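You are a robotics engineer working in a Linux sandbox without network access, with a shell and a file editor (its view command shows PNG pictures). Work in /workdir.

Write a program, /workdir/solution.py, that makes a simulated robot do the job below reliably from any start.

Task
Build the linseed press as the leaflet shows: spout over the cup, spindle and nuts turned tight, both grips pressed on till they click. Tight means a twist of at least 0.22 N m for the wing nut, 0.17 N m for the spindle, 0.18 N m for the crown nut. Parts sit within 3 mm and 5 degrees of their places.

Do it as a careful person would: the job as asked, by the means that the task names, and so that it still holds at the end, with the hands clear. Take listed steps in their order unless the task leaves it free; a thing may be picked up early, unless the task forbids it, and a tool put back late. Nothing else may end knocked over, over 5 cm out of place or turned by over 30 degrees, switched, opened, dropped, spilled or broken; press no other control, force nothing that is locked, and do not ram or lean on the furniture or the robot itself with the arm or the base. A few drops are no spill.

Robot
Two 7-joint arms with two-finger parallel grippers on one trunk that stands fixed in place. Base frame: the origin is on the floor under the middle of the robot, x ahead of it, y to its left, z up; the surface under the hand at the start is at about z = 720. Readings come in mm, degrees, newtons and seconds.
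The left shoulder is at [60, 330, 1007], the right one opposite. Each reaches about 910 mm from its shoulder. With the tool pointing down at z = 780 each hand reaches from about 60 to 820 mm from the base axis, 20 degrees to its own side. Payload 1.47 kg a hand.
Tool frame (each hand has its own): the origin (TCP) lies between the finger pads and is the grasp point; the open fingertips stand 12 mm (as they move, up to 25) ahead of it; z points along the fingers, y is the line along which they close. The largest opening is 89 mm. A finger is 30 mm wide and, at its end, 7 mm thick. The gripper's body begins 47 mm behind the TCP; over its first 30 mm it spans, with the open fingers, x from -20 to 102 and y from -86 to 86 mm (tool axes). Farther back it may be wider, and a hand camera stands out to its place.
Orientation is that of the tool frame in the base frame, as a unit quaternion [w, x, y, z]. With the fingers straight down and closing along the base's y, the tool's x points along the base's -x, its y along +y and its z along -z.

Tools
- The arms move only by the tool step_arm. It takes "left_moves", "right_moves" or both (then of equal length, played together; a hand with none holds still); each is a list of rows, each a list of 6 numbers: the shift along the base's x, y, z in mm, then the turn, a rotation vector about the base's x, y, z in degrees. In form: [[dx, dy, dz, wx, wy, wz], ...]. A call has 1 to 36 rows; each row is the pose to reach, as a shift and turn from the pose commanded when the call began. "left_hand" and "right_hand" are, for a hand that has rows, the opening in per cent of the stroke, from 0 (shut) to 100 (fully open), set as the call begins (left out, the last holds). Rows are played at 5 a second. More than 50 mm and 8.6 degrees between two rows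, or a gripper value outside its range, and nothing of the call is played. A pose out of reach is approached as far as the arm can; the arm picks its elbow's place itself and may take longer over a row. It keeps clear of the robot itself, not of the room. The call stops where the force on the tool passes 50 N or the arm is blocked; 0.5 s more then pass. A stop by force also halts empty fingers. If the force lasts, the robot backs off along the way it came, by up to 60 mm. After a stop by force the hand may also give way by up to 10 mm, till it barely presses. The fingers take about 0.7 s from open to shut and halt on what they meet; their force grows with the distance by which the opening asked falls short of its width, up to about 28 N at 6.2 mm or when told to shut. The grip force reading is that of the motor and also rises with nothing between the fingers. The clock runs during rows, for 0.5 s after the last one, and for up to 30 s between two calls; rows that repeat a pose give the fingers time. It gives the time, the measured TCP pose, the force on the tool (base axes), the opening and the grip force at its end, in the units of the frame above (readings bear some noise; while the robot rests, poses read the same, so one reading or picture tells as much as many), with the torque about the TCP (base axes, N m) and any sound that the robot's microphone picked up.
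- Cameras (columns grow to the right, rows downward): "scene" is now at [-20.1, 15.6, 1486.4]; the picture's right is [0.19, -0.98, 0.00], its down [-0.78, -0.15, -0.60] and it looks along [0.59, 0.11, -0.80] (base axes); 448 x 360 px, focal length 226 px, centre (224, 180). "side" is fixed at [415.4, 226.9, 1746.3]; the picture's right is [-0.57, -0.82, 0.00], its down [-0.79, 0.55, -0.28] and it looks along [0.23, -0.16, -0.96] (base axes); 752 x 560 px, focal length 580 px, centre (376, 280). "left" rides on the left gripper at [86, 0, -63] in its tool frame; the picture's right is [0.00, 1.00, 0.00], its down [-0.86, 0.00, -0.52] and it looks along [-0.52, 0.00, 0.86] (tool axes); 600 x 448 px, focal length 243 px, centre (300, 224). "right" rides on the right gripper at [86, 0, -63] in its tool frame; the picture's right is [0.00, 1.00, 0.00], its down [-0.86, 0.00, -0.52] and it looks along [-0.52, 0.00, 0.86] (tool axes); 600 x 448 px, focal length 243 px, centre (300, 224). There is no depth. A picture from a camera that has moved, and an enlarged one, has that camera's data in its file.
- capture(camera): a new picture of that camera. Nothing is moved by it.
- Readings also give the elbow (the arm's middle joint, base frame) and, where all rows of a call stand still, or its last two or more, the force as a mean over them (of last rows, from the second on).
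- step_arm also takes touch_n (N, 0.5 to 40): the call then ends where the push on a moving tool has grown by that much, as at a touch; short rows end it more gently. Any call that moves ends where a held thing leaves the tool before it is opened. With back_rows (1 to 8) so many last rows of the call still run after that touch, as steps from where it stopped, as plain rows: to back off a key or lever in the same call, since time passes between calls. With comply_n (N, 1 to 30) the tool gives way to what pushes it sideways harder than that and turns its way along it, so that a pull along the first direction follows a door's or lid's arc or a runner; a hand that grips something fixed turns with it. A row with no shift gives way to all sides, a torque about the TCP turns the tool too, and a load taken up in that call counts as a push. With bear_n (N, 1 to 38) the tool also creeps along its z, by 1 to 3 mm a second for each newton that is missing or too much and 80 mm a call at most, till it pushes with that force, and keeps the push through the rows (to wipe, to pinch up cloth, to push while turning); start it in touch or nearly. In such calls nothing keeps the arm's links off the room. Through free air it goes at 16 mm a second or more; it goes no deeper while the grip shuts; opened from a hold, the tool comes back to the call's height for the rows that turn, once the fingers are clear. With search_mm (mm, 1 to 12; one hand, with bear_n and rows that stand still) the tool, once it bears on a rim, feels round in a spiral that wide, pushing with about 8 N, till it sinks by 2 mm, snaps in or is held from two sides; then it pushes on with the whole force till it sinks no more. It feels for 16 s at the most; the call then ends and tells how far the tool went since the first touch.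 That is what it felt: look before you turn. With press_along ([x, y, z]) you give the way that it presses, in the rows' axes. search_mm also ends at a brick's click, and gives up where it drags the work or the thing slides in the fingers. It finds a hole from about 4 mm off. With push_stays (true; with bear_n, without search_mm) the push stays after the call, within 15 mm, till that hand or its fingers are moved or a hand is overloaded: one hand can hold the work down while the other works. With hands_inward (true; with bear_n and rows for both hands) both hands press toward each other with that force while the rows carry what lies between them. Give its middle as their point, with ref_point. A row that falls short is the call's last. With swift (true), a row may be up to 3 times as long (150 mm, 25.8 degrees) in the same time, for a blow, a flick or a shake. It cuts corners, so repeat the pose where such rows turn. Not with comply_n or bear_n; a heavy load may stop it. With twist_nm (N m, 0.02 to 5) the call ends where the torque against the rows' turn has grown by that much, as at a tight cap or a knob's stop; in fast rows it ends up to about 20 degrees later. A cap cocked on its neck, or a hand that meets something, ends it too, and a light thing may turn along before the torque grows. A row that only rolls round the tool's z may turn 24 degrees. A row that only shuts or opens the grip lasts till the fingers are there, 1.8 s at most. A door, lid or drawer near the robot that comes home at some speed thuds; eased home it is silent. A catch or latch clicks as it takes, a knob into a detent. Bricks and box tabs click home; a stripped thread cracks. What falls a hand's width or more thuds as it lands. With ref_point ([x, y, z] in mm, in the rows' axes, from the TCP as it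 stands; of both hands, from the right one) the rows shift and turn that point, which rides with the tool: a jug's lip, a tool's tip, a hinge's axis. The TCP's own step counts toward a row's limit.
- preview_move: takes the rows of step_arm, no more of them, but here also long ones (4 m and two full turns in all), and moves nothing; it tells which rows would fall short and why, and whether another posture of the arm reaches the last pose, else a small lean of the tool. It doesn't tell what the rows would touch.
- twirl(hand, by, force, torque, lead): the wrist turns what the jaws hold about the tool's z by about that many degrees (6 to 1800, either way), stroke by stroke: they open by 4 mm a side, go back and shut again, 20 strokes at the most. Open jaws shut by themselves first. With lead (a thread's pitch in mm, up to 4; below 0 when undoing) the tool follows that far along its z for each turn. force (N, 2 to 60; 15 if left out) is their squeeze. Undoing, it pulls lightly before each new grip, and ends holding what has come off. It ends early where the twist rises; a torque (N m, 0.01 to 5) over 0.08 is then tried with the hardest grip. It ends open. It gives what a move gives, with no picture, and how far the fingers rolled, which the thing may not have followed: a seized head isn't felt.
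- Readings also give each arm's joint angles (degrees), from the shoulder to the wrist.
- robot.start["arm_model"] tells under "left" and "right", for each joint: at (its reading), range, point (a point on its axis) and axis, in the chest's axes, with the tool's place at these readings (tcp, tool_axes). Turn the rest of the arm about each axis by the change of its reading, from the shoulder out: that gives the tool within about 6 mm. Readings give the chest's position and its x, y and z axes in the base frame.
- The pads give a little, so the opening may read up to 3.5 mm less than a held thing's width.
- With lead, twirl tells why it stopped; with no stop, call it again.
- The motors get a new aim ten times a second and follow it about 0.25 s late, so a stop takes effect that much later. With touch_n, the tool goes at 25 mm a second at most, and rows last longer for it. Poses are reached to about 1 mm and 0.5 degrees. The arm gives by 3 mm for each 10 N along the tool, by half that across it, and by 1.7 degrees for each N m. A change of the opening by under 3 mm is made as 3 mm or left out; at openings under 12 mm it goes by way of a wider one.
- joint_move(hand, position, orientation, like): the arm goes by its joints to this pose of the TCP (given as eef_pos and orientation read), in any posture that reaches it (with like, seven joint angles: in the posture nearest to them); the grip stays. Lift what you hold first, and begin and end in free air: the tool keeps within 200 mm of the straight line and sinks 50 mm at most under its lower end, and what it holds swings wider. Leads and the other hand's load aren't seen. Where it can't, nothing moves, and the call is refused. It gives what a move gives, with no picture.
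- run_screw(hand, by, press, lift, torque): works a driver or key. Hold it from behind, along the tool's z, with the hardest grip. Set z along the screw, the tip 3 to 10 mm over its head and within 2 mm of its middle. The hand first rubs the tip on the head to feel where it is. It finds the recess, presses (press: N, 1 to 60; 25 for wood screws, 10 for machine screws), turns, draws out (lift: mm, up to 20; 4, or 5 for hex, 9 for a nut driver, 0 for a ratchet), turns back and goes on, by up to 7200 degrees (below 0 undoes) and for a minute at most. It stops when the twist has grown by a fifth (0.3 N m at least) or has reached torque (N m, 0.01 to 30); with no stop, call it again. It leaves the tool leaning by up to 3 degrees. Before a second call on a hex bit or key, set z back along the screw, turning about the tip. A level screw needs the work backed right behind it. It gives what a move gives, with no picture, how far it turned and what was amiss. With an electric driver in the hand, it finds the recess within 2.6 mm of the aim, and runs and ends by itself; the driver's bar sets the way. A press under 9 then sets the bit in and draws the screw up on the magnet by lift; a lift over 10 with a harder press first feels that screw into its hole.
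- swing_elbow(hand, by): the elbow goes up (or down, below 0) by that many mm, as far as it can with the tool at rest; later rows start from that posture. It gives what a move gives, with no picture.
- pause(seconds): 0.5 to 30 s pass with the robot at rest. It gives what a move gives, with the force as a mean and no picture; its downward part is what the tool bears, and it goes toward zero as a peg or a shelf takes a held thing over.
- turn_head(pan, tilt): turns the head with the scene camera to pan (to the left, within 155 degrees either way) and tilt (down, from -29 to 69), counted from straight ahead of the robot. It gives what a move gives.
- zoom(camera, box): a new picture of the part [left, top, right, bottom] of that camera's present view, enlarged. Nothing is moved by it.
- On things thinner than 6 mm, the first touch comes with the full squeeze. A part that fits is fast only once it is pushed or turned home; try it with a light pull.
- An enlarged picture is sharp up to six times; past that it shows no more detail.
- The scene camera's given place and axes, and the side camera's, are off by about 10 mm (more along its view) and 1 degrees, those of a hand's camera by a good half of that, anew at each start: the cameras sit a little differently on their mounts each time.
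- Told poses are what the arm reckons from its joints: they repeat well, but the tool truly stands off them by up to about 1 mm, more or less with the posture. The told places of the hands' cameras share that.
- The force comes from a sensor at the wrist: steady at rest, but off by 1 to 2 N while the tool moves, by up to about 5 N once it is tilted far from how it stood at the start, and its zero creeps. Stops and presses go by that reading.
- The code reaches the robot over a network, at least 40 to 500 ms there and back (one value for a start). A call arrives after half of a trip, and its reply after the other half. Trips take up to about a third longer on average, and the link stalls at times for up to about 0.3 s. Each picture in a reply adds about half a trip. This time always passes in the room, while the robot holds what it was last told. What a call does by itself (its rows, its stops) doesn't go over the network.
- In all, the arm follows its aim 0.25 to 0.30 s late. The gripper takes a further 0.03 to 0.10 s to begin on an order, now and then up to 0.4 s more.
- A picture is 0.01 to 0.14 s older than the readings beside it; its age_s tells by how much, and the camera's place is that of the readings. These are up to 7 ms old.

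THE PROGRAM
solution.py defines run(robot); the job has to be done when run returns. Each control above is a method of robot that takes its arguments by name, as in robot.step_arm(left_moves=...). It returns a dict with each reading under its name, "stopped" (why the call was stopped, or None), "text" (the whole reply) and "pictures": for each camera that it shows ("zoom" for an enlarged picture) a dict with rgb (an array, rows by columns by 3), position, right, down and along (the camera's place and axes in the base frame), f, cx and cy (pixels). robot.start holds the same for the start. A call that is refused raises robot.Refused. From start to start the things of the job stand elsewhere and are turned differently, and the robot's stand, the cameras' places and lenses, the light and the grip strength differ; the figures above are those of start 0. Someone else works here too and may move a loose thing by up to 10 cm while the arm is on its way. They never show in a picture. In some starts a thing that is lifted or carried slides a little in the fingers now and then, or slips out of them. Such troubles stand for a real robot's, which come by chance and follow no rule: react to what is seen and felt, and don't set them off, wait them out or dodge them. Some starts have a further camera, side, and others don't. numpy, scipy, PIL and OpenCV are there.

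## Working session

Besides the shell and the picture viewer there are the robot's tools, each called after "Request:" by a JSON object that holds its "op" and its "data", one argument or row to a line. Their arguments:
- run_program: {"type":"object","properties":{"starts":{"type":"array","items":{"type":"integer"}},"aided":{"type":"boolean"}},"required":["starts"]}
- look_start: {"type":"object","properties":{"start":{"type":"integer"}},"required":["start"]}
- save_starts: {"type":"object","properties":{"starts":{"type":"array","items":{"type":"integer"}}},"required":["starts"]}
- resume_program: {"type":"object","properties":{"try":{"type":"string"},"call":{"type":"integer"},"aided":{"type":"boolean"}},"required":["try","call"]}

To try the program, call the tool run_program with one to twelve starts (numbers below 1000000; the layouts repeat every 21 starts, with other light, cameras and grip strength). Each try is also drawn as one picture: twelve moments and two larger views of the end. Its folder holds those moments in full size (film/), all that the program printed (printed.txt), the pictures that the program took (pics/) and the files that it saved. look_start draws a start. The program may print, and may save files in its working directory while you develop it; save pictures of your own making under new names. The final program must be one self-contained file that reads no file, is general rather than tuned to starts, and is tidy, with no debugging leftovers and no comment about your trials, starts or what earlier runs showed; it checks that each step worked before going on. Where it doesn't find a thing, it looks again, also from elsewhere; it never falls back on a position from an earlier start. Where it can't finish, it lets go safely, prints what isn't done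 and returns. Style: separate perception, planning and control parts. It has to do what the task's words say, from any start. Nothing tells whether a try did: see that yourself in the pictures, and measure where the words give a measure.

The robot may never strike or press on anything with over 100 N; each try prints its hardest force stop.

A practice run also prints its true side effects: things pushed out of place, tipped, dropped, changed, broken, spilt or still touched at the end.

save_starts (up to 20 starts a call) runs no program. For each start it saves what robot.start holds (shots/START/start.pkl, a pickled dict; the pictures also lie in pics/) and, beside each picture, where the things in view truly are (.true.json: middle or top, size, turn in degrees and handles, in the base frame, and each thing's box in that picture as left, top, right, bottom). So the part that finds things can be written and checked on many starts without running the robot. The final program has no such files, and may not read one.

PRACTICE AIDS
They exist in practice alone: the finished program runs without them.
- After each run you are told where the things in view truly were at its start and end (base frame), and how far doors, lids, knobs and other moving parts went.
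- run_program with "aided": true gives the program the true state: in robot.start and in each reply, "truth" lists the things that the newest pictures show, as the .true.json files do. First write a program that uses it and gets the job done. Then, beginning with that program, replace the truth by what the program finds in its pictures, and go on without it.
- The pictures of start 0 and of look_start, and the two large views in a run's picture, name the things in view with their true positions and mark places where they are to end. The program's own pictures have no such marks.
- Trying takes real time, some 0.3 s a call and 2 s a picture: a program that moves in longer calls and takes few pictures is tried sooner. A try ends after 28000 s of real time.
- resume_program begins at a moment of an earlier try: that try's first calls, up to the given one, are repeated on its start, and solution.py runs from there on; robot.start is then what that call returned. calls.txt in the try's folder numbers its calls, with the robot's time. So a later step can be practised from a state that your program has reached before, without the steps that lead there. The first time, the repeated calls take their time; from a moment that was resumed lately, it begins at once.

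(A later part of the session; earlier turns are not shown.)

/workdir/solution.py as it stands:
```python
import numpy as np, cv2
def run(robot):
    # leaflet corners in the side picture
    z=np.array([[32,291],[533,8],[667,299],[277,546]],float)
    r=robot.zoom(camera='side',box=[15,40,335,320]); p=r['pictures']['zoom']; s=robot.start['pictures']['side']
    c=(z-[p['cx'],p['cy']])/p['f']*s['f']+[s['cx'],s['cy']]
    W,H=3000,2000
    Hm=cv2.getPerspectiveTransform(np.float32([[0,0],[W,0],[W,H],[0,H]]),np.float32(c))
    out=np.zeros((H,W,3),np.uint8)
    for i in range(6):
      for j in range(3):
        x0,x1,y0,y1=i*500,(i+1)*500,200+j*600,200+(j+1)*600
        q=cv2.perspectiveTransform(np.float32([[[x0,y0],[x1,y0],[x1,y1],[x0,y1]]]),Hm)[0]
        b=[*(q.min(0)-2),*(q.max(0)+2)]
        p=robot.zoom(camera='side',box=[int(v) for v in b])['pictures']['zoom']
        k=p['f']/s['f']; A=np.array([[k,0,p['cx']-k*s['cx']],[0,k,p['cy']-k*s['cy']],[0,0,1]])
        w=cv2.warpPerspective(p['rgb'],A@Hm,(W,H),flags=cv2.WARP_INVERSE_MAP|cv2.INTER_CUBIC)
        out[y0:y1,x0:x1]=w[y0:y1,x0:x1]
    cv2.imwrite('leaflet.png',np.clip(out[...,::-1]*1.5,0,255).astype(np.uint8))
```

Request:
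{"op": "run_program", "data": {
  "starts": [0],
  "aided": true
}}

```text
start 0: the program ran to its end; ended at 2 s after 19 calls; force stops 0; side effects: none; picture: runs/004_start0/film.png
truly, at the start (base frame, mm): press base middle [603.0, 36.0, 811.0], turned -90.0 degrees; catch cup middle [485.0, 421.0, 736.0], turned 159.0 degrees; drip pan middle [717.0, 446.0, 729.0], turned 99.0 degrees; drain plate middle [526.0, 345.0, 726.0], turned 82.0 degrees; cage ring middle [651.0, 297.0, 731.0], turned -98.0 degrees; cage ring middle [774.0, 86.0, 731.0], turned -46.0 degrees; cage ring middle [765.0, 173.0, 731.0], turned -89.0 degrees; linseed puck middle [771.0, 0.0, 732.0], turned -164.0 degrees; press piston middle [819.0, -68.0, 738.0], turned 173.0 degrees; crosshead middle [665.0, -177.0, 732.0], turned -90.0 degrees; pillar middle [727.0, -110.0, 794.0], turned -90.0 degrees; thick washer middle [463.0, -198.0, 723.0], turned 54.0 degrees; pillar middle [727.0, -230.0, 794.0], turned -90.0 degrees; thick washer middle [485.0, -59.0, 723.0], turned 74.0 degrees; turning bar middle [377.0, 82.0, 734.0], turned 39.0 degrees; wing nut middle [422.0, -39.0, 730.0], turned 55.0 degrees
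truly, at the end (base frame, mm): press base middle [603.0, 36.0, 811.0], turned -90.0 degrees; catch cup middle [485.0, 421.0, 736.0], turned 159.0 degrees; drip pan middle [717.0, 446.0, 729.0], turned 99.0 degrees; drain plate middle [526.0, 345.0, 726.0], turned 82.0 degrees; cage ring middle [651.0, 297.0, 731.0], turned -98.0 degrees; cage ring middle [774.0, 86.0, 731.0], turned -46.0 degrees; cage ring middle [765.0, 173.0, 731.0], turned -89.0 degrees; linseed puck middle [771.0, 0.0, 732.0], turned -164.0 degrees; press piston middle [819.0, -68.0, 738.0], turned 173.0 degrees; crosshead middle [665.0, -177.0, 732.0], turned -90.0 degrees; pillar middle [727.0, -110.0, 794.0], turned -90.0 degrees; thick washer middle [463.0, -198.0, 723.0], turned 54.0 degrees; pillar middle [727.0, -230.0, 794.0], turned -90.0 degrees; thick washer middle [485.0, -59.0, 723.0], turned 74.0 degrees; turning bar middle [377.0, 82.0, 734.0], turned 39.0 degrees; wing nut middle [422.0, -39.0, 730.0], turned 55.0 degrees
```

```bash
cd /workdir; ls runs/004_start0; python3 -c "
import cv2
a=cv2.imread('runs/004_start0/leaflet.png')
cv2.imwrite('/tmp/l1.png',a[200:1400,:1500]);cv2.imwrite('/tmp/l2.png',a[200:1400,1500:]);cv2.imwrite('/tmp/l3.png',cv2.resize(a[1300:,:],None,fx=.66,fy=.66,interpolation=cv2.INTER_AREA))"
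```

```text
calls.txt
film
film.png
leaflet.png
pics
printed.txt
solution.py
```

View /tmp/l1.png

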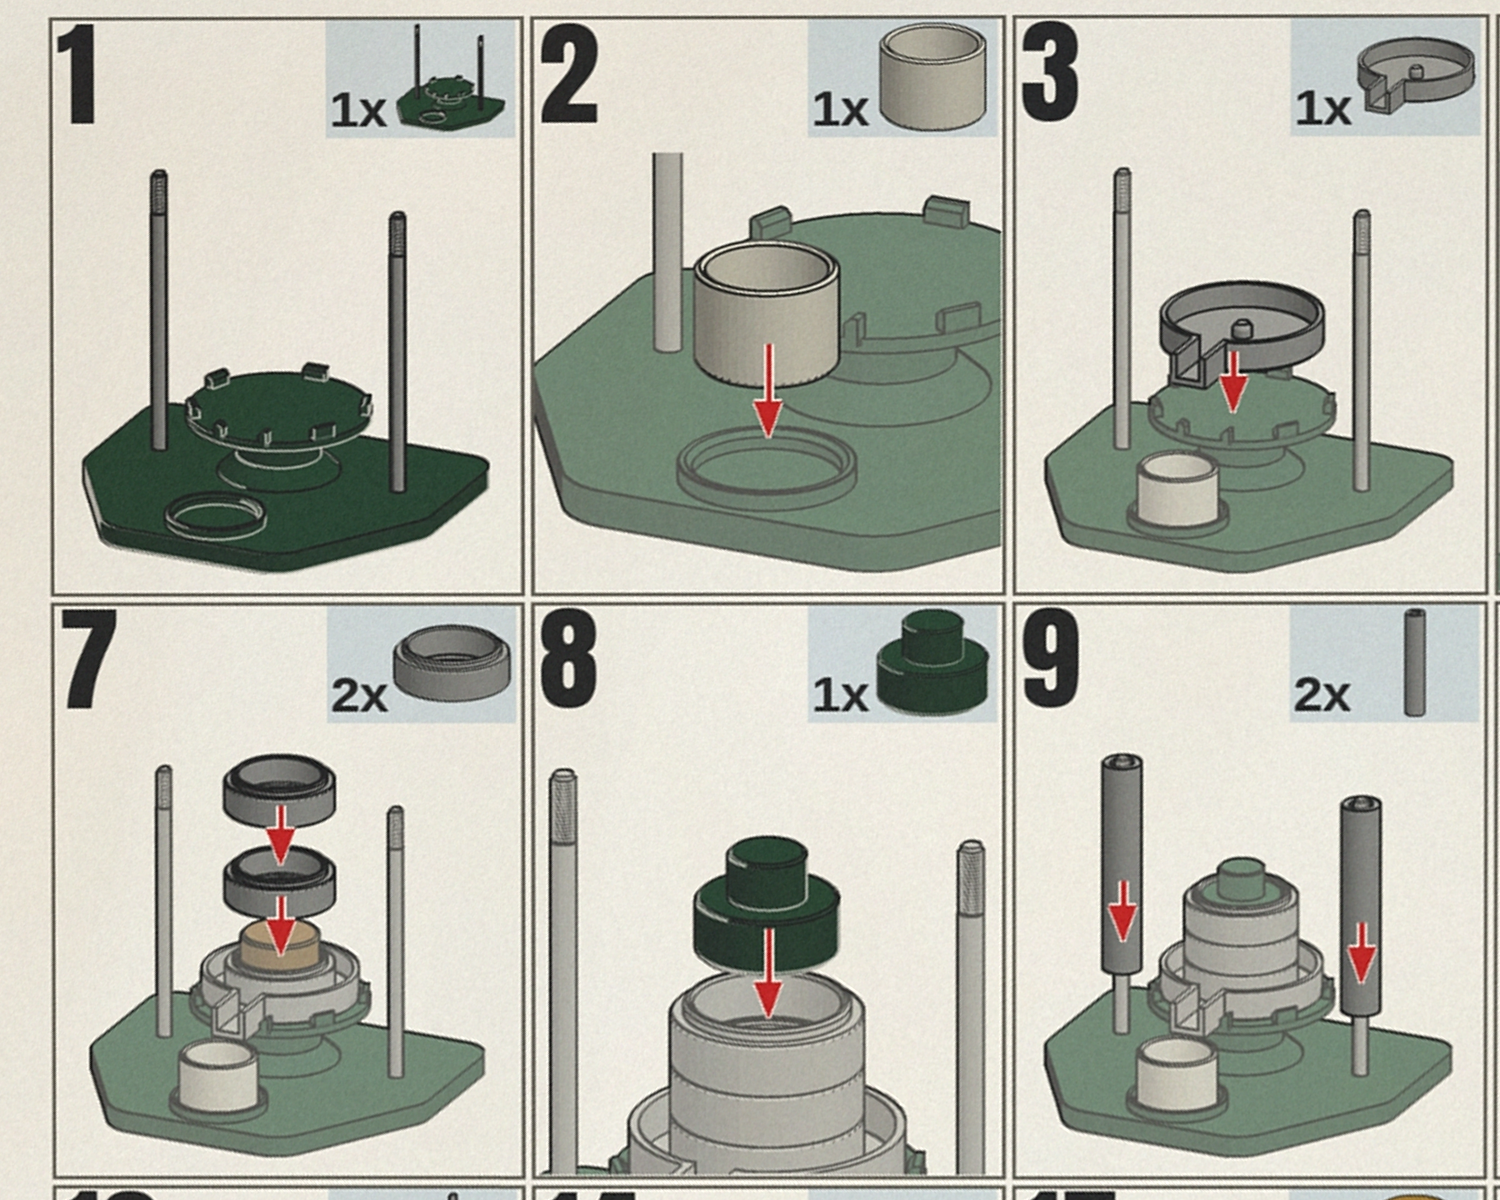

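View /tmp/l2.png

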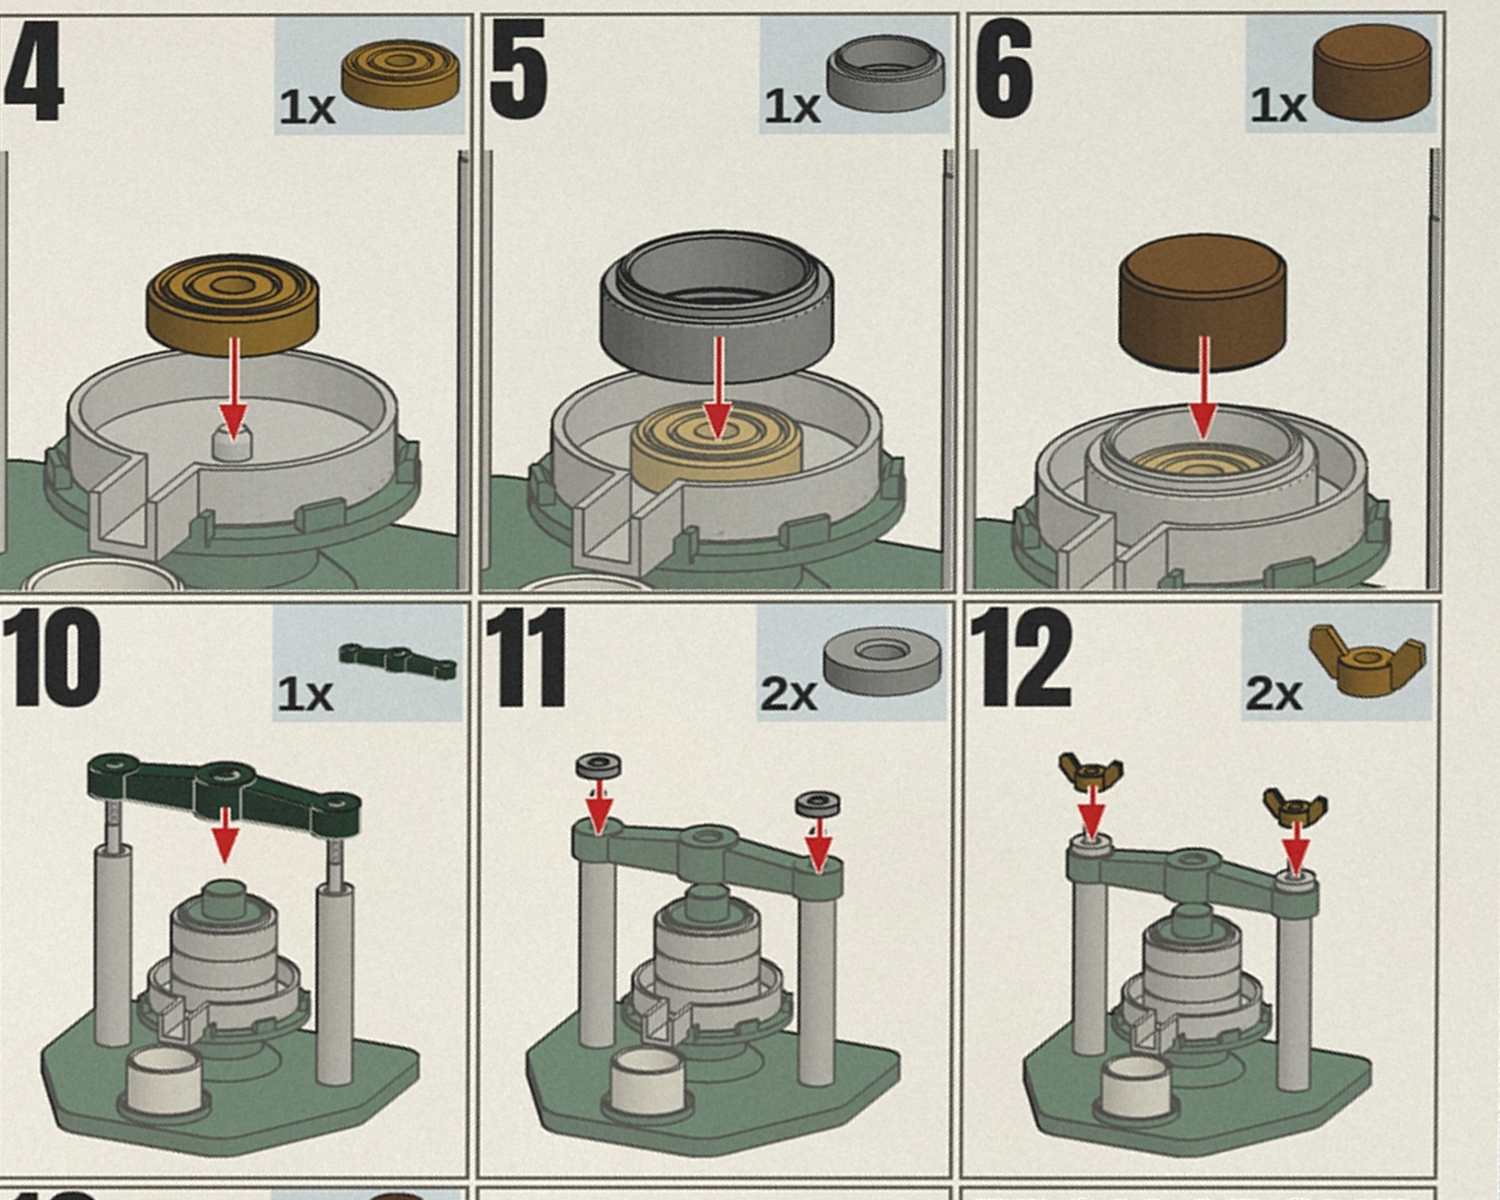

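View /tmp/l3.png

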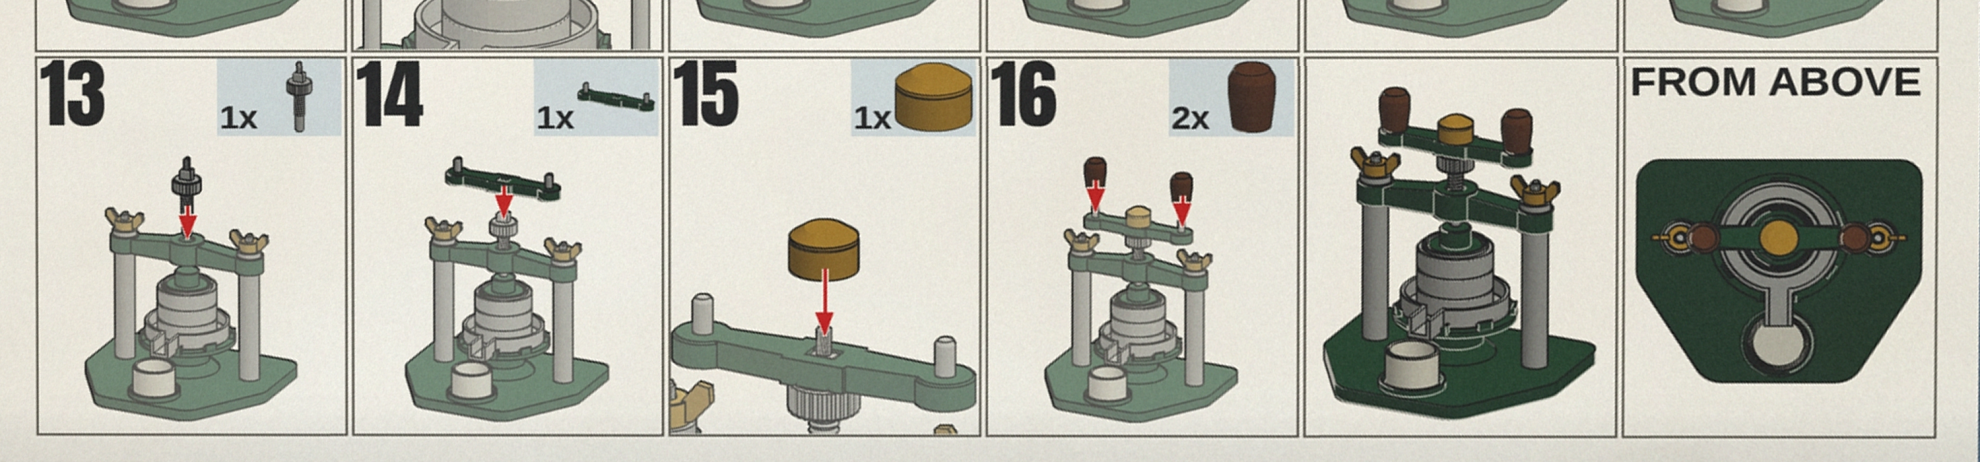

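```bash
cd /workdir; python3 -c "
import cv2,numpy as np
a=cv2.imread('runs/004_start0/leaflet.png')
cv2.imwrite('/tmp/l4.png',cv2.resize(a[1380:1980,1950:2950],None,fx=1.6,fy=1.6,interpolation=cv2.INTER_CUBIC))"
python3 - <<'EOF'
import json,glob
for s in range(20):
    T={}
    for c in ['scene','side','left','right']:
        for t in json.load(open(f'/workdir/shots/{s}/pics/000_{c}.true.json'))['things']:
            T[(t['name'],tuple(t['centre']))]=t
    print(s,'; '.join(f"{t['name'].split()[-1]} {t['centre'][0]:.0f},{t['centre'][1]:.0f},{t['centre'][2]:.0f} y{t['yaw']:.0f}"+(f" t{t['tilt']}" if t['tilt'] else '') for k,t in sorted(T.items())))
names={}
for f in glob.glob('/workdir/shots/*/pics/*.true.json'):
    for t in json.load(open(f))['things']:
        names.setdefault(t['name'],set()).add((tuple(t['size']),t['tilt'],tuple(t['foot_top_z'])))
for k,v in names.items(): print(k,v)
EOF
```

```text
0 ring 651,297,731 y-98; ring 765,173,731 y-89; ring 774,86,731 y-46; cup 485,421,736 y159; crosshead 665,-177,732 y-90; plate 526,345,726 y82; pan 717,446,729 y99; puck 771,0,732 y-164; pillar 727,-230,794 y-90; pillar 727,-110,794 y-90; base 603,36,811 y-90; piston 819,-68,738 y173; washer 463,-198,723 y54; washer 485,-59,723 y74; bar 377,82,734 y39; nut 422,-39,730 y55
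1 ring 298,271,731 y-78; ring 468,320,731 y-9; ring 535,227,731 y134; cup 362,160,736 y12; crosshead 678,50,732 y102; plate 320,56,726 y164; pan 708,242,729 y-80; puck 774,-48,732 y-65; pillar 681,-203,794 y-92; pillar 685,-83,794 y-92; base 537,45,811 y-90; piston 755,-270,738 y156; washer 363,-100,723 y84; washer 516,-193,723 y-180; bar 588,-163,734 y75; nut 371,-248,730 y-30
2 ring 440,156,731 y53; ring 618,345,731 y165; ring 724,203,731 y148; cup 397,-22,736 y139; crosshead 616,-233,732 y-95; plate 509,385,726 y171; pan 575,204,729 y-125; puck 771,0,732 y88; pillar 709,-139,794 y-89; pillar 711,-259,794 y-89; base 620,23,811 y-88; piston 532,-167,738 y-97; washer 427,-154,723 y-87; washer 519,-260,723 y-101; bar 867,-228,734 y-160; nut 306,-128,730 y-34
3 ring 414,138,731 y-124; ring 668,189,731 y-43; ring 762,-37,731 y-95; cup 565,248,736 y-87; crosshead 649,-322,732 y-88; plate 507,155,726 y6; pan 750,67,729 y-71; puck 789,-156,732 y-167; pillar 727,-392,794 y-94; pillar 734,-272,794 y-94; base 601,-105,811 y-91; piston 438,-42,738 y-46; washer 370,-429,723 y-92; washer 519,-239,723 y6; bar 533,-323,734 y-168; nut 419,-129,730 y-98
4 ring 340,108,731 y-49; ring 463,167,731 y78; ring 639,122,731 y-72; cup 335,260,736 y-119; crosshead 354,-199,732 y-104; plate 252,193,726 y-63; pan 701,10,729 y96; puck 728,188,732 y170; pillar 677,-341,794 y-93; pillar 684,-221,794 y-93; base 537,-55,811 y-90; piston 398,-70,738 y136; washer 536,-338,723 y-82; washer 686,-88,723 y-127; bar 477,-246,734 y30; nut 418,-321,730 y12
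5 ring 326,230,731 y92; ring 614,244,731 y67; ring 665,467,731 y167; cup 450,272,736 y-147; crosshead 594,-212,732 y-50; plate 700,390,726 y-176; pan 741,189,729 y174; puck 517,191,732 y81; pillar 710,-129,794 y-82; pillar 727,-247,794 y-82; base 569,43,811 y-91; piston 379,-215,738 y125; washer 447,-99,723 y20; washer 648,-107,723 y63; bar 451,26,734 y90; nut 459,-199,730 y141
6 ring 411,326,731 y-64; ring 684,305,731 y-79; ring 786,-26,731 y25; cup 568,198,736 y138; crosshead 916,-244,732 y112; plate 492,274,726 y106; pan 757,150,729 y30; puck 713,-193,732 y2; pillar 645,-313,794 y-91; pillar 648,-193,794 y-91; base 600,-39,811 y-93; piston 502,-328,738 y-14; washer 477,-58,723 y97; washer 565,-374,723 y-154; bar 579,-262,734 y-84; nut 364,-40,730 y-142
7 ring 409,405,731 y179; ring 523,313,731 y-63; ring 640,278,731 y99; cup 405,-20,736 y126; crosshead 371,-272,732 y103; plate 564,205,726 y-153; pan 778,198,729 y21; puck 750,23,732 y-18; pillar 727,-187,794 y-100; pillar 747,-68,794 y-99; base 575,43,811 y-88; piston 505,-182,738 y74; washer 433,66,723 y179; washer 474,-108,723 y-27; bar 597,-208,734 y95; nut 724,-258,730 y44
8 ring 450,305,731 y102; ring 575,337,731 y102; ring 697,96,731 y-9; cup 683,338,736 y6; crosshead 749,-175,732 y88; plate 311,102,726 y12; pan 720,233,729 y105; puck 533,432,732 y25; pillar 677,-230,794 y-90; pillar 677,-110,794 y-90; base 545,106,811 y-89; piston 731,2,738 y97; washer 324,-90,723 y164; washer 354,-209,723 y-84; bar 547,-144,734 y-85; nut 607,-78,730 y113
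9 ring 378,370,731 y55; ring 661,412,731 y70; ring 762,408,731 y-123; cup 585,199,736 y-116; crosshead 651,-191,732 y-81; plate 517,275,726 y-5; pan 755,230,729 y-41; puck 617,293,732 y-39; pillar 733,-137,794 y-81; pillar 751,-255,794 y-81; base 587,45,811 y-90; piston 720,27,738 y-134; washer 354,-317,723 y148; washer 747,-75,723 y-157; bar 783,41,734 y-90; nut 464,-125,730 y-105
10 ring 381,48,731 y-113; ring 788,80,731 y18; ring 798,-20,731 y95; cup 353,242,736 y78; crosshead 557,-259,732 y-112; plate 484,380,726 y161; pan 723,231,729 y129; puck 534,198,732 y101; pillar 743,-336,794 y-93; pillar 749,-217,794 y-93; base 585,-62,811 y-89; piston 720,-83,738 y5; washer 640,-334,723 y-150; washer 649,-233,723 y-79; bar 373,-142,734 y-65; nut 816,-206,730 y123
11 ring 615,331,731 y-94; ring 701,247,731 y86; ring 754,-88,731 y153; cup 756,158,736 y18; crosshead 652,-217,732 y-84; plate 382,105,726 y96; pan 896,-154,729 y-86; puck 530,197,732 y-173; pillar 727,-350,794 y-96; pillar 738,-231,794 y-96; base 580,-19,811 y170; piston 418,-250,738 y67; washer 511,-217,723 y21; washer 629,-378,723 y-36; bar 343,-364,734 y107; nut 916,-259,730 y133
12 ring 365,-86,731 y73; ring 479,-97,731 y-88; ring 756,249,731 y57; cup 462,69,736 y-151; crosshead 653,-404,732 y-90; plate 360,151,726 y-49; pan 722,60,729 y-143; puck 527,-1,732 y80; pillar 719,-456,794 y-91; pillar 720,-336,794 y-91; base 704,-153,811 y-175; piston 371,-280,738 y-65; washer 449,-436,723 y-84; washer 479,-173,723 y-165; bar 570,-398,734 y88; nut 507,-311,730 y-166
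13 ring 457,58,731 y84; ring 577,126,731 y-138; ring 661,261,731 y160; cup 526,297,736 y-5; crosshead 623,-253,732 y-75; plate 750,329,726 y-3; pan 756,49,729 y-11; puck 766,234,732 y-5; pillar 727,-330,794 y-90; pillar 727,-210,794 y-90; base 587,-55,811 y-90; piston 427,-31,738 y-119; washer 373,-381,723 y140; washer 454,-276,723 y80; bar 838,-135,734 y177; nut 718,-148,730 y-107
14 ring 591,164,731 y-95; ring 609,366,731 y-45; ring 745,221,731 y-131; cup 806,120,736 y-16; crosshead 333,-235,732 y-89; plate 518,267,726 y107; pan 770,-35,729 y-105; puck 619,284,732 y-90; pillar 684,-359,794 y-99; pillar 702,-240,794 y-99; base 599,-55,811 y-89; piston 835,-247,738 y-22; washer 415,-119,723 y179; washer 429,-311,723 y15; bar 602,-260,734 y-100; nut 726,-130,730 y-111
15 ring 433,-3,731 y8; ring 584,253,731 y47; ring 726,311,731 y75; cup 578,149,736 y-10; crosshead 366,-145,732 y-112; plate 387,102,726 y-16; pan 731,155,729 y-36; puck 772,-78,732 y151; pillar 710,-215,794 y-80; pillar 730,-334,794 y-80; base 584,-45,811 y-89; piston 358,-298,738 y-173; washer 469,-117,723 y-173; washer 638,-331,723 y-102; bar 565,-253,734 y7; nut 804,-194,730 y82
16 ring 513,255,731 y179; ring 612,236,731 y-82; ring 643,362,731 y112; cup 404,127,736 y137; crosshead 397,-157,732 y165; plate 413,371,726 y165; pan 722,116,729 y-173; puck 344,-41,732 y-99; pillar 637,-271,794 y-102; pillar 663,-154,794 y-102; base 537,-5,811 y-90; piston 516,-260,738 y44; washer 297,-304,723 y5; washer 417,-71,723 y-46; bar 743,-93,734 y100; nut 764,-249,730 y140
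17 ring 595,260,731 y-31; ring 734,336,731 y148; ring 771,-36,731 y-55; cup 738,244,736 y-47; crosshead 616,-296,732 y-107; plate 342,235,726 y62; pan 735,124,729 y-38; puck 450,242,732 y28; pillar 717,-320,794 y-99; pillar 736,-202,794 y-99; base 600,-55,811 y174; piston 430,-138,738 y113; washer 839,-375,723 y-132; washer 861,-130,723 y-24; bar 920,-277,734 y110; nut 822,-220,730 y-98
18 ring 429,232,731 y-39; ring 537,158,731 y90; ring 764,-53,731 y-82; cup 508,377,736 y-135; crosshead 661,-210,732 y-89; plate 757,112,726 y93; pan 765,229,729 y-175; puck 760,347,732 y-135; pillar 725,-169,794 y-85; pillar 735,-289,794 y-85; base 613,-1,811 y-89; piston 446,-201,738 y112; washer 417,-52,723 y152; washer 427,27,723 y91; bar 545,-280,734 y57; nut 842,-137,730 y31
19 ring 467,129,731 y-135; ring 480,228,731 y100; ring 563,168,731 y-7; cup 317,194,736 y148; crosshead 593,-258,732 y-95; plate 316,283,726 y-163; pan 693,111,729 y113; puck 741,-72,732 y-151; pillar 686,-346,794 y-104; pillar 715,-229,794 y-104; base 515,-58,811 y-93; piston 670,-60,738 y-13; washer 368,-275,723 y-126; washer 689,-138,723 y-15; bar 495,-247,734 y-70; nut 854,-180,730 y101
press base {((196.0, 166.0, 182.0), 0, (720.0, 902.0))}
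catch cup {((42.0, 42.0, 32.0), 0, (720.0, 752.0))}
drip pan {((84.0, 108.0, 18.0), 0, (720.0, 738.0))}
drain plate {((42.0, 42.0, 12.0), 0, (720.0, 732.0))}
cage ring {((57.0, 57.0, 22.0), 0, (720.0, 742.0))}
linseed puck {((42.0, 42.0, 24.0), 0, (720.0, 744.0))}
press piston {((44.0, 44.0, 36.0), 0, (720.0, 756.0))}
crosshead {((162.0, 33.0, 24.0), 0, (720.0, 744.0))}
pillar {((18.0, 18.0, 125.0), 0, (732.0, 857.0))}
thick washer {((22.0, 22.0, 6.0), 0, (720.0, 726.0))}
turning bar {((128.0, 24.0, 28.0), 0, (720.0, 748.0))}
wing nut {((40.0, 18.0, 20.0), 0, (720.0, 740.0))}
```

View /tmp/l4.png

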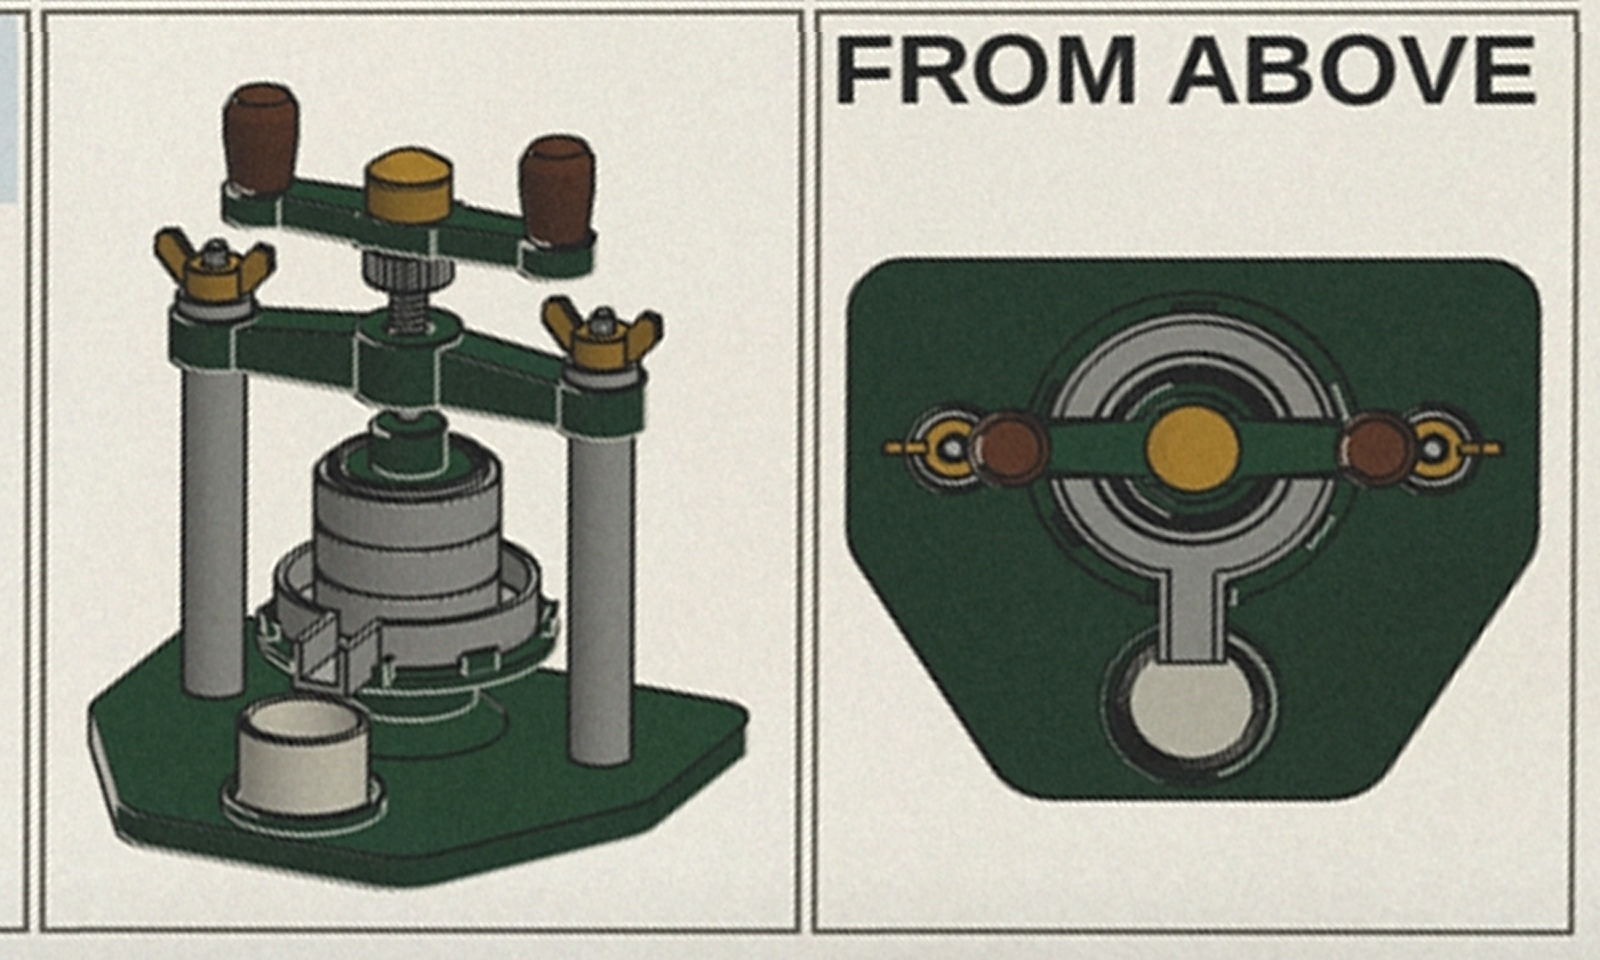

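View /tmp/m0.png

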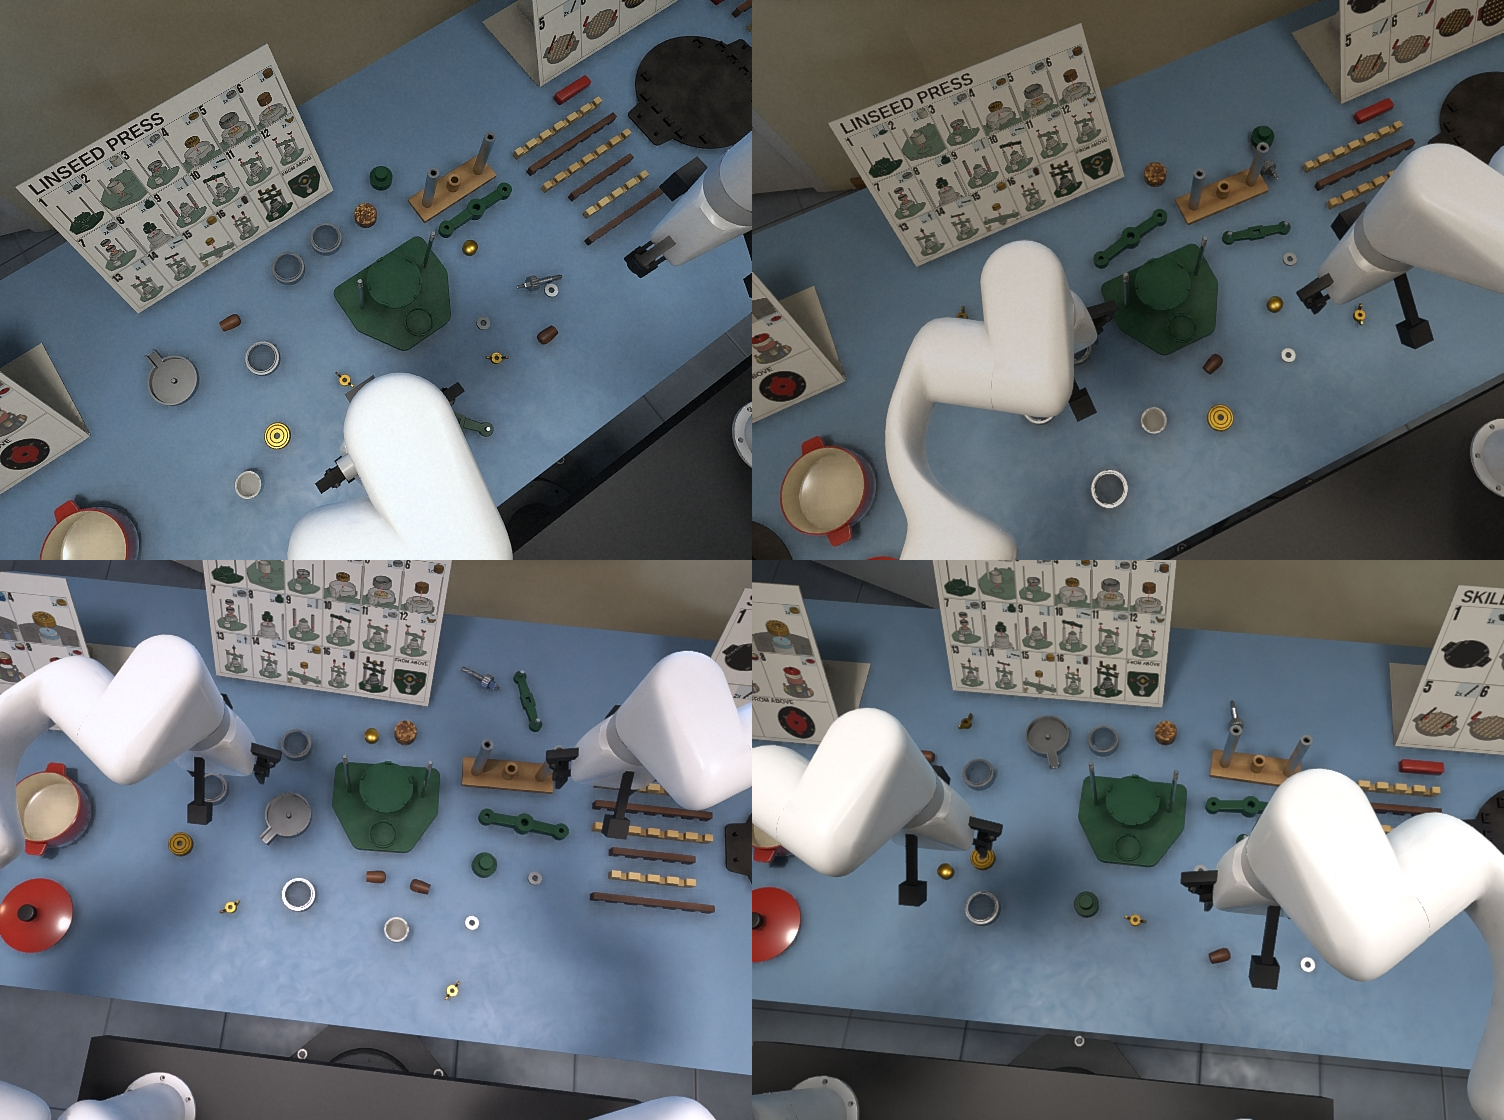

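View /tmp/m1.png

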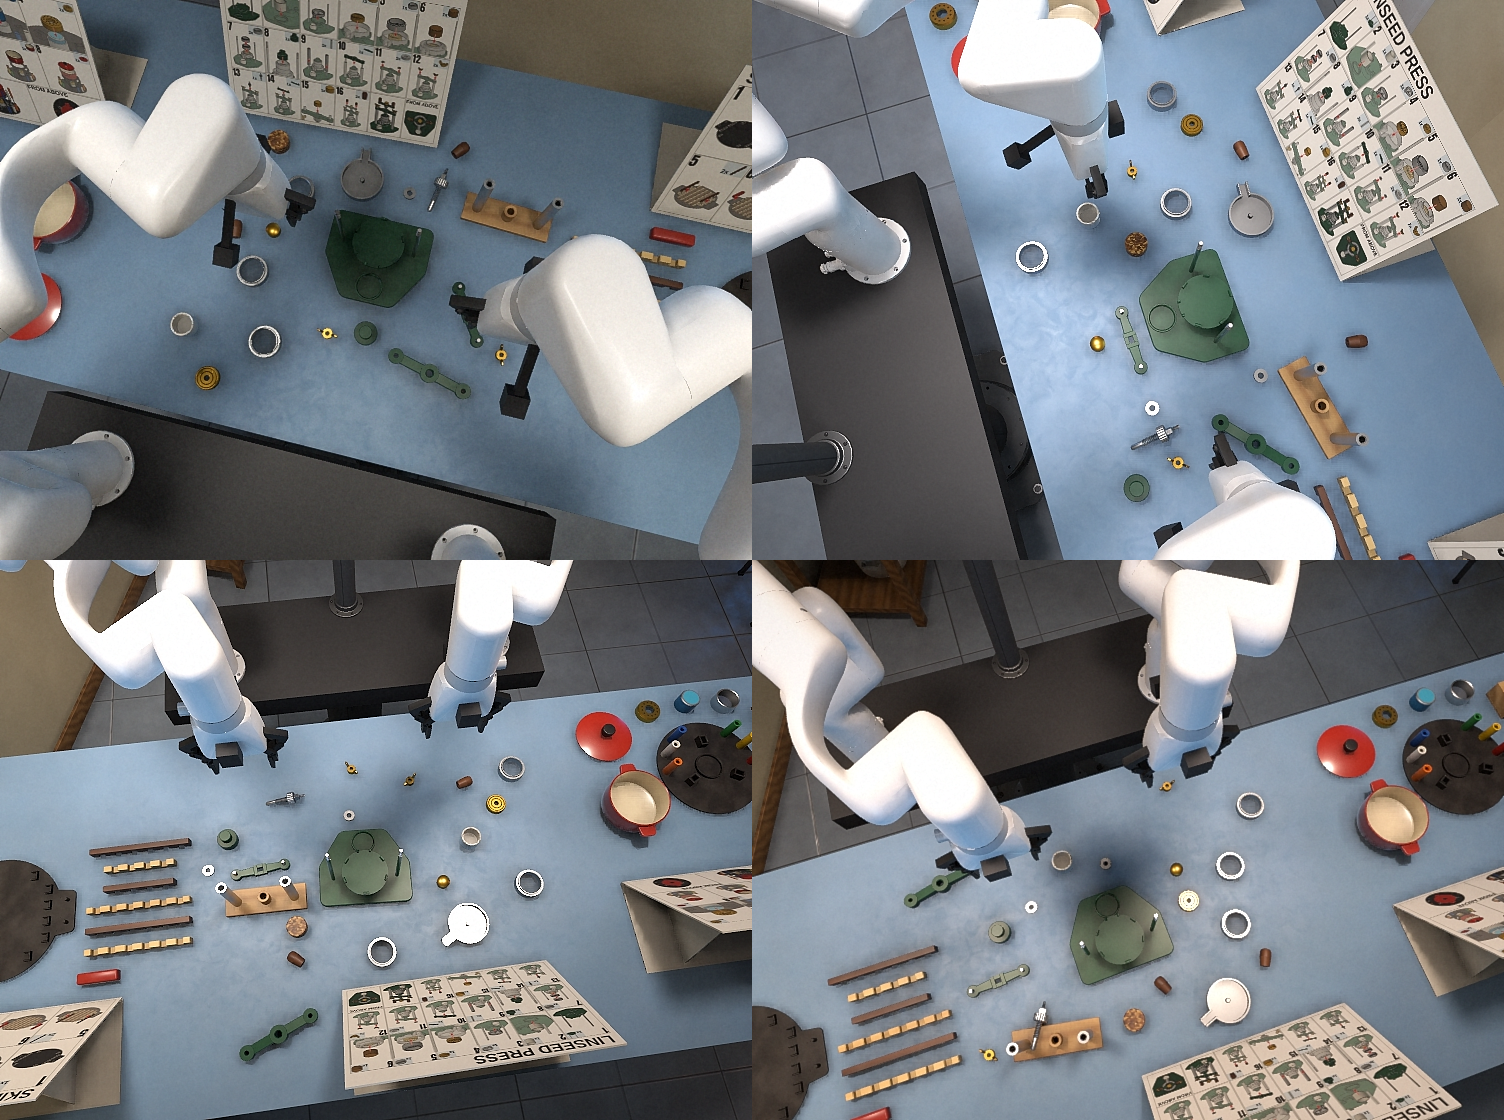

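View /tmp/m3.png

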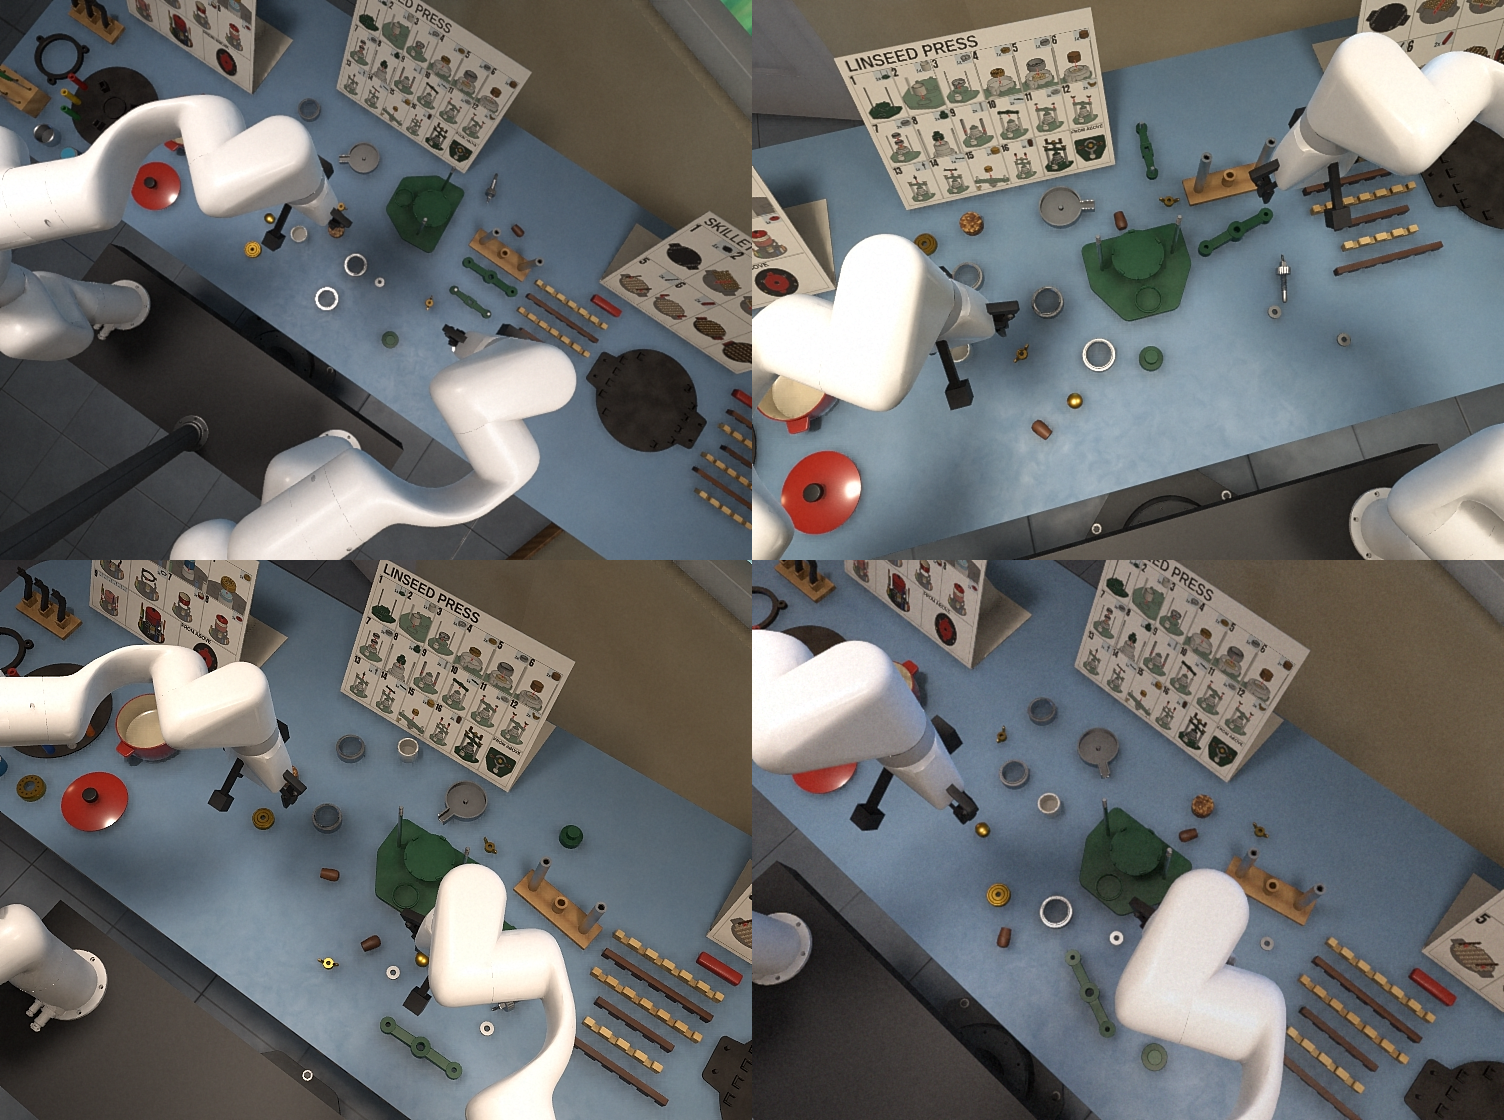

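```bash
mkdir -p /workdir/dev; cd /workdir; cat > dev/xl.py <<'EOF'
import numpy as np, cv2, time, pickle
from scipy.spatial.transform import Rotation as Rot
def q2R(q): return Rot.from_quat([q[1],q[2],q[3],q[0]]).as_matrix()
def R2q(R):
    q=Rot.from_matrix(R).as_quat(); return [float(q[3]),float(q[0]),float(q[1]),float(q[2])]
def rv(v): return Rot.from_rotvec(np.radians(v)).as_matrix()
DOWN=np.diag([-1.,1,-1])
def down(yaw=0,pitch=0): return rv([0,0,yaw])@rv([0,pitch,0])@DOWN
class X:
    def __init__(s,robot):
        s.r=robot; s.last=robot.start; s.log=[]
    def pose(s,h): return np.array(s.last[h+'_eef_pos'],float), q2R(s.last[h+'_orientation'])
    def call(s,name,**k):
        t=time.time(); r=getattr(s.r,name)(**k)
        if 'left_eef_pos' in r: s.last=r
        s.dt=time.time()-t
        return r
    def rows(s,h,p,R,step=40,ang=7.5):
        p0,R0=s.pose(h); d=np.array(p,float)-p0; w=np.degrees(Rot.from_matrix(R@R0.T).as_rotvec())
        n=int(max(1,np.ceil(np.linalg.norm(d)/step),np.ceil(np.linalg.norm(w)/ang)))
        return [[float(v) for v in np.r_[d,w]*(i+1)/n] for i in range(n)]
    def go(s,h,p,R=None,step=40,grip=None,**k):
        if R is None: R=s.pose(h)[1]
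        while True:
            rows=s.rows(h,p,R,step); kk=dict(k); kk[h+'_moves']=rows[:36]
            if grip is not None: kk[h+'_hand']=grip
            r=s.call('step_arm',**kk)
            if len(rows)<=36 or r['stopped']: break
        if r['stopped']: print('stopped',r['stopped'])
        return r
    def grip(s,h,g):
        return s.call('step_arm',**{h+'_moves':[[0]*6],h+'_hand':g})
    def pic(s,cam,box=None,tag=''):
        r=s.r.capture(camera=cam) if box is None else s.r.zoom(camera=cam,box=[int(v) for v in box])
        p=r['pictures'][cam if box is None else 'zoom']
        d=dict(p); d.update(tag=tag,cam=cam,state={k:v for k,v in s.last.items() if k not in('pictures','text','arm_model')},truth=r.get('truth'))
        s.log.append(d); return p
    def save(s,name='log.pkl'): pickle.dump(s.log,open(name,'wb'))
EOF
cat > /tmp/e1.py <<'EOF'
def run(robot):
    x=X(robot)
    r=x.go('left',[416,202,1000]); print(x.dt, r.keys(), list(r['pictures']), r['text'])
    print(r['truth'] and [t['name'] for t in r['truth']])
    t=time.time(); r=robot.capture(camera='left'); print(time.time()-t, r.keys(), r['text'])
    t=time.time(); r=robot.zoom(camera='left',box=[100,100,200,175]); print(time.time()-t, r.keys(), r['text'])
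    r=x.call('preview_move',left_moves=[[500,0,-250,0,0,0]]); print(x.dt,r)
    for g in (80,60,40,20,10,5,0,100):
        r=x.grip('left',g); print(g,x.dt,r['t'],r['left_gripper_width'],r['left_gripper_force'])
    r=x.go('left',[416,202,1000],down(170)); print(x.dt, r['text'])
    r=x.go('left',[416,202,1000],down(0)); 
    r=x.go('left',[416,202,1000],down(-90)); print(x.dt, r['text'])
    r=x.call('pause',seconds=10); print(x.dt,r['text'])
    import os; print(os.getcwd(), os.path.exists('/workdir/dev/xl.py'))
EOF
cat dev/xl.py /tmp/e1.py > solution.py
```

```text
(no output)
```

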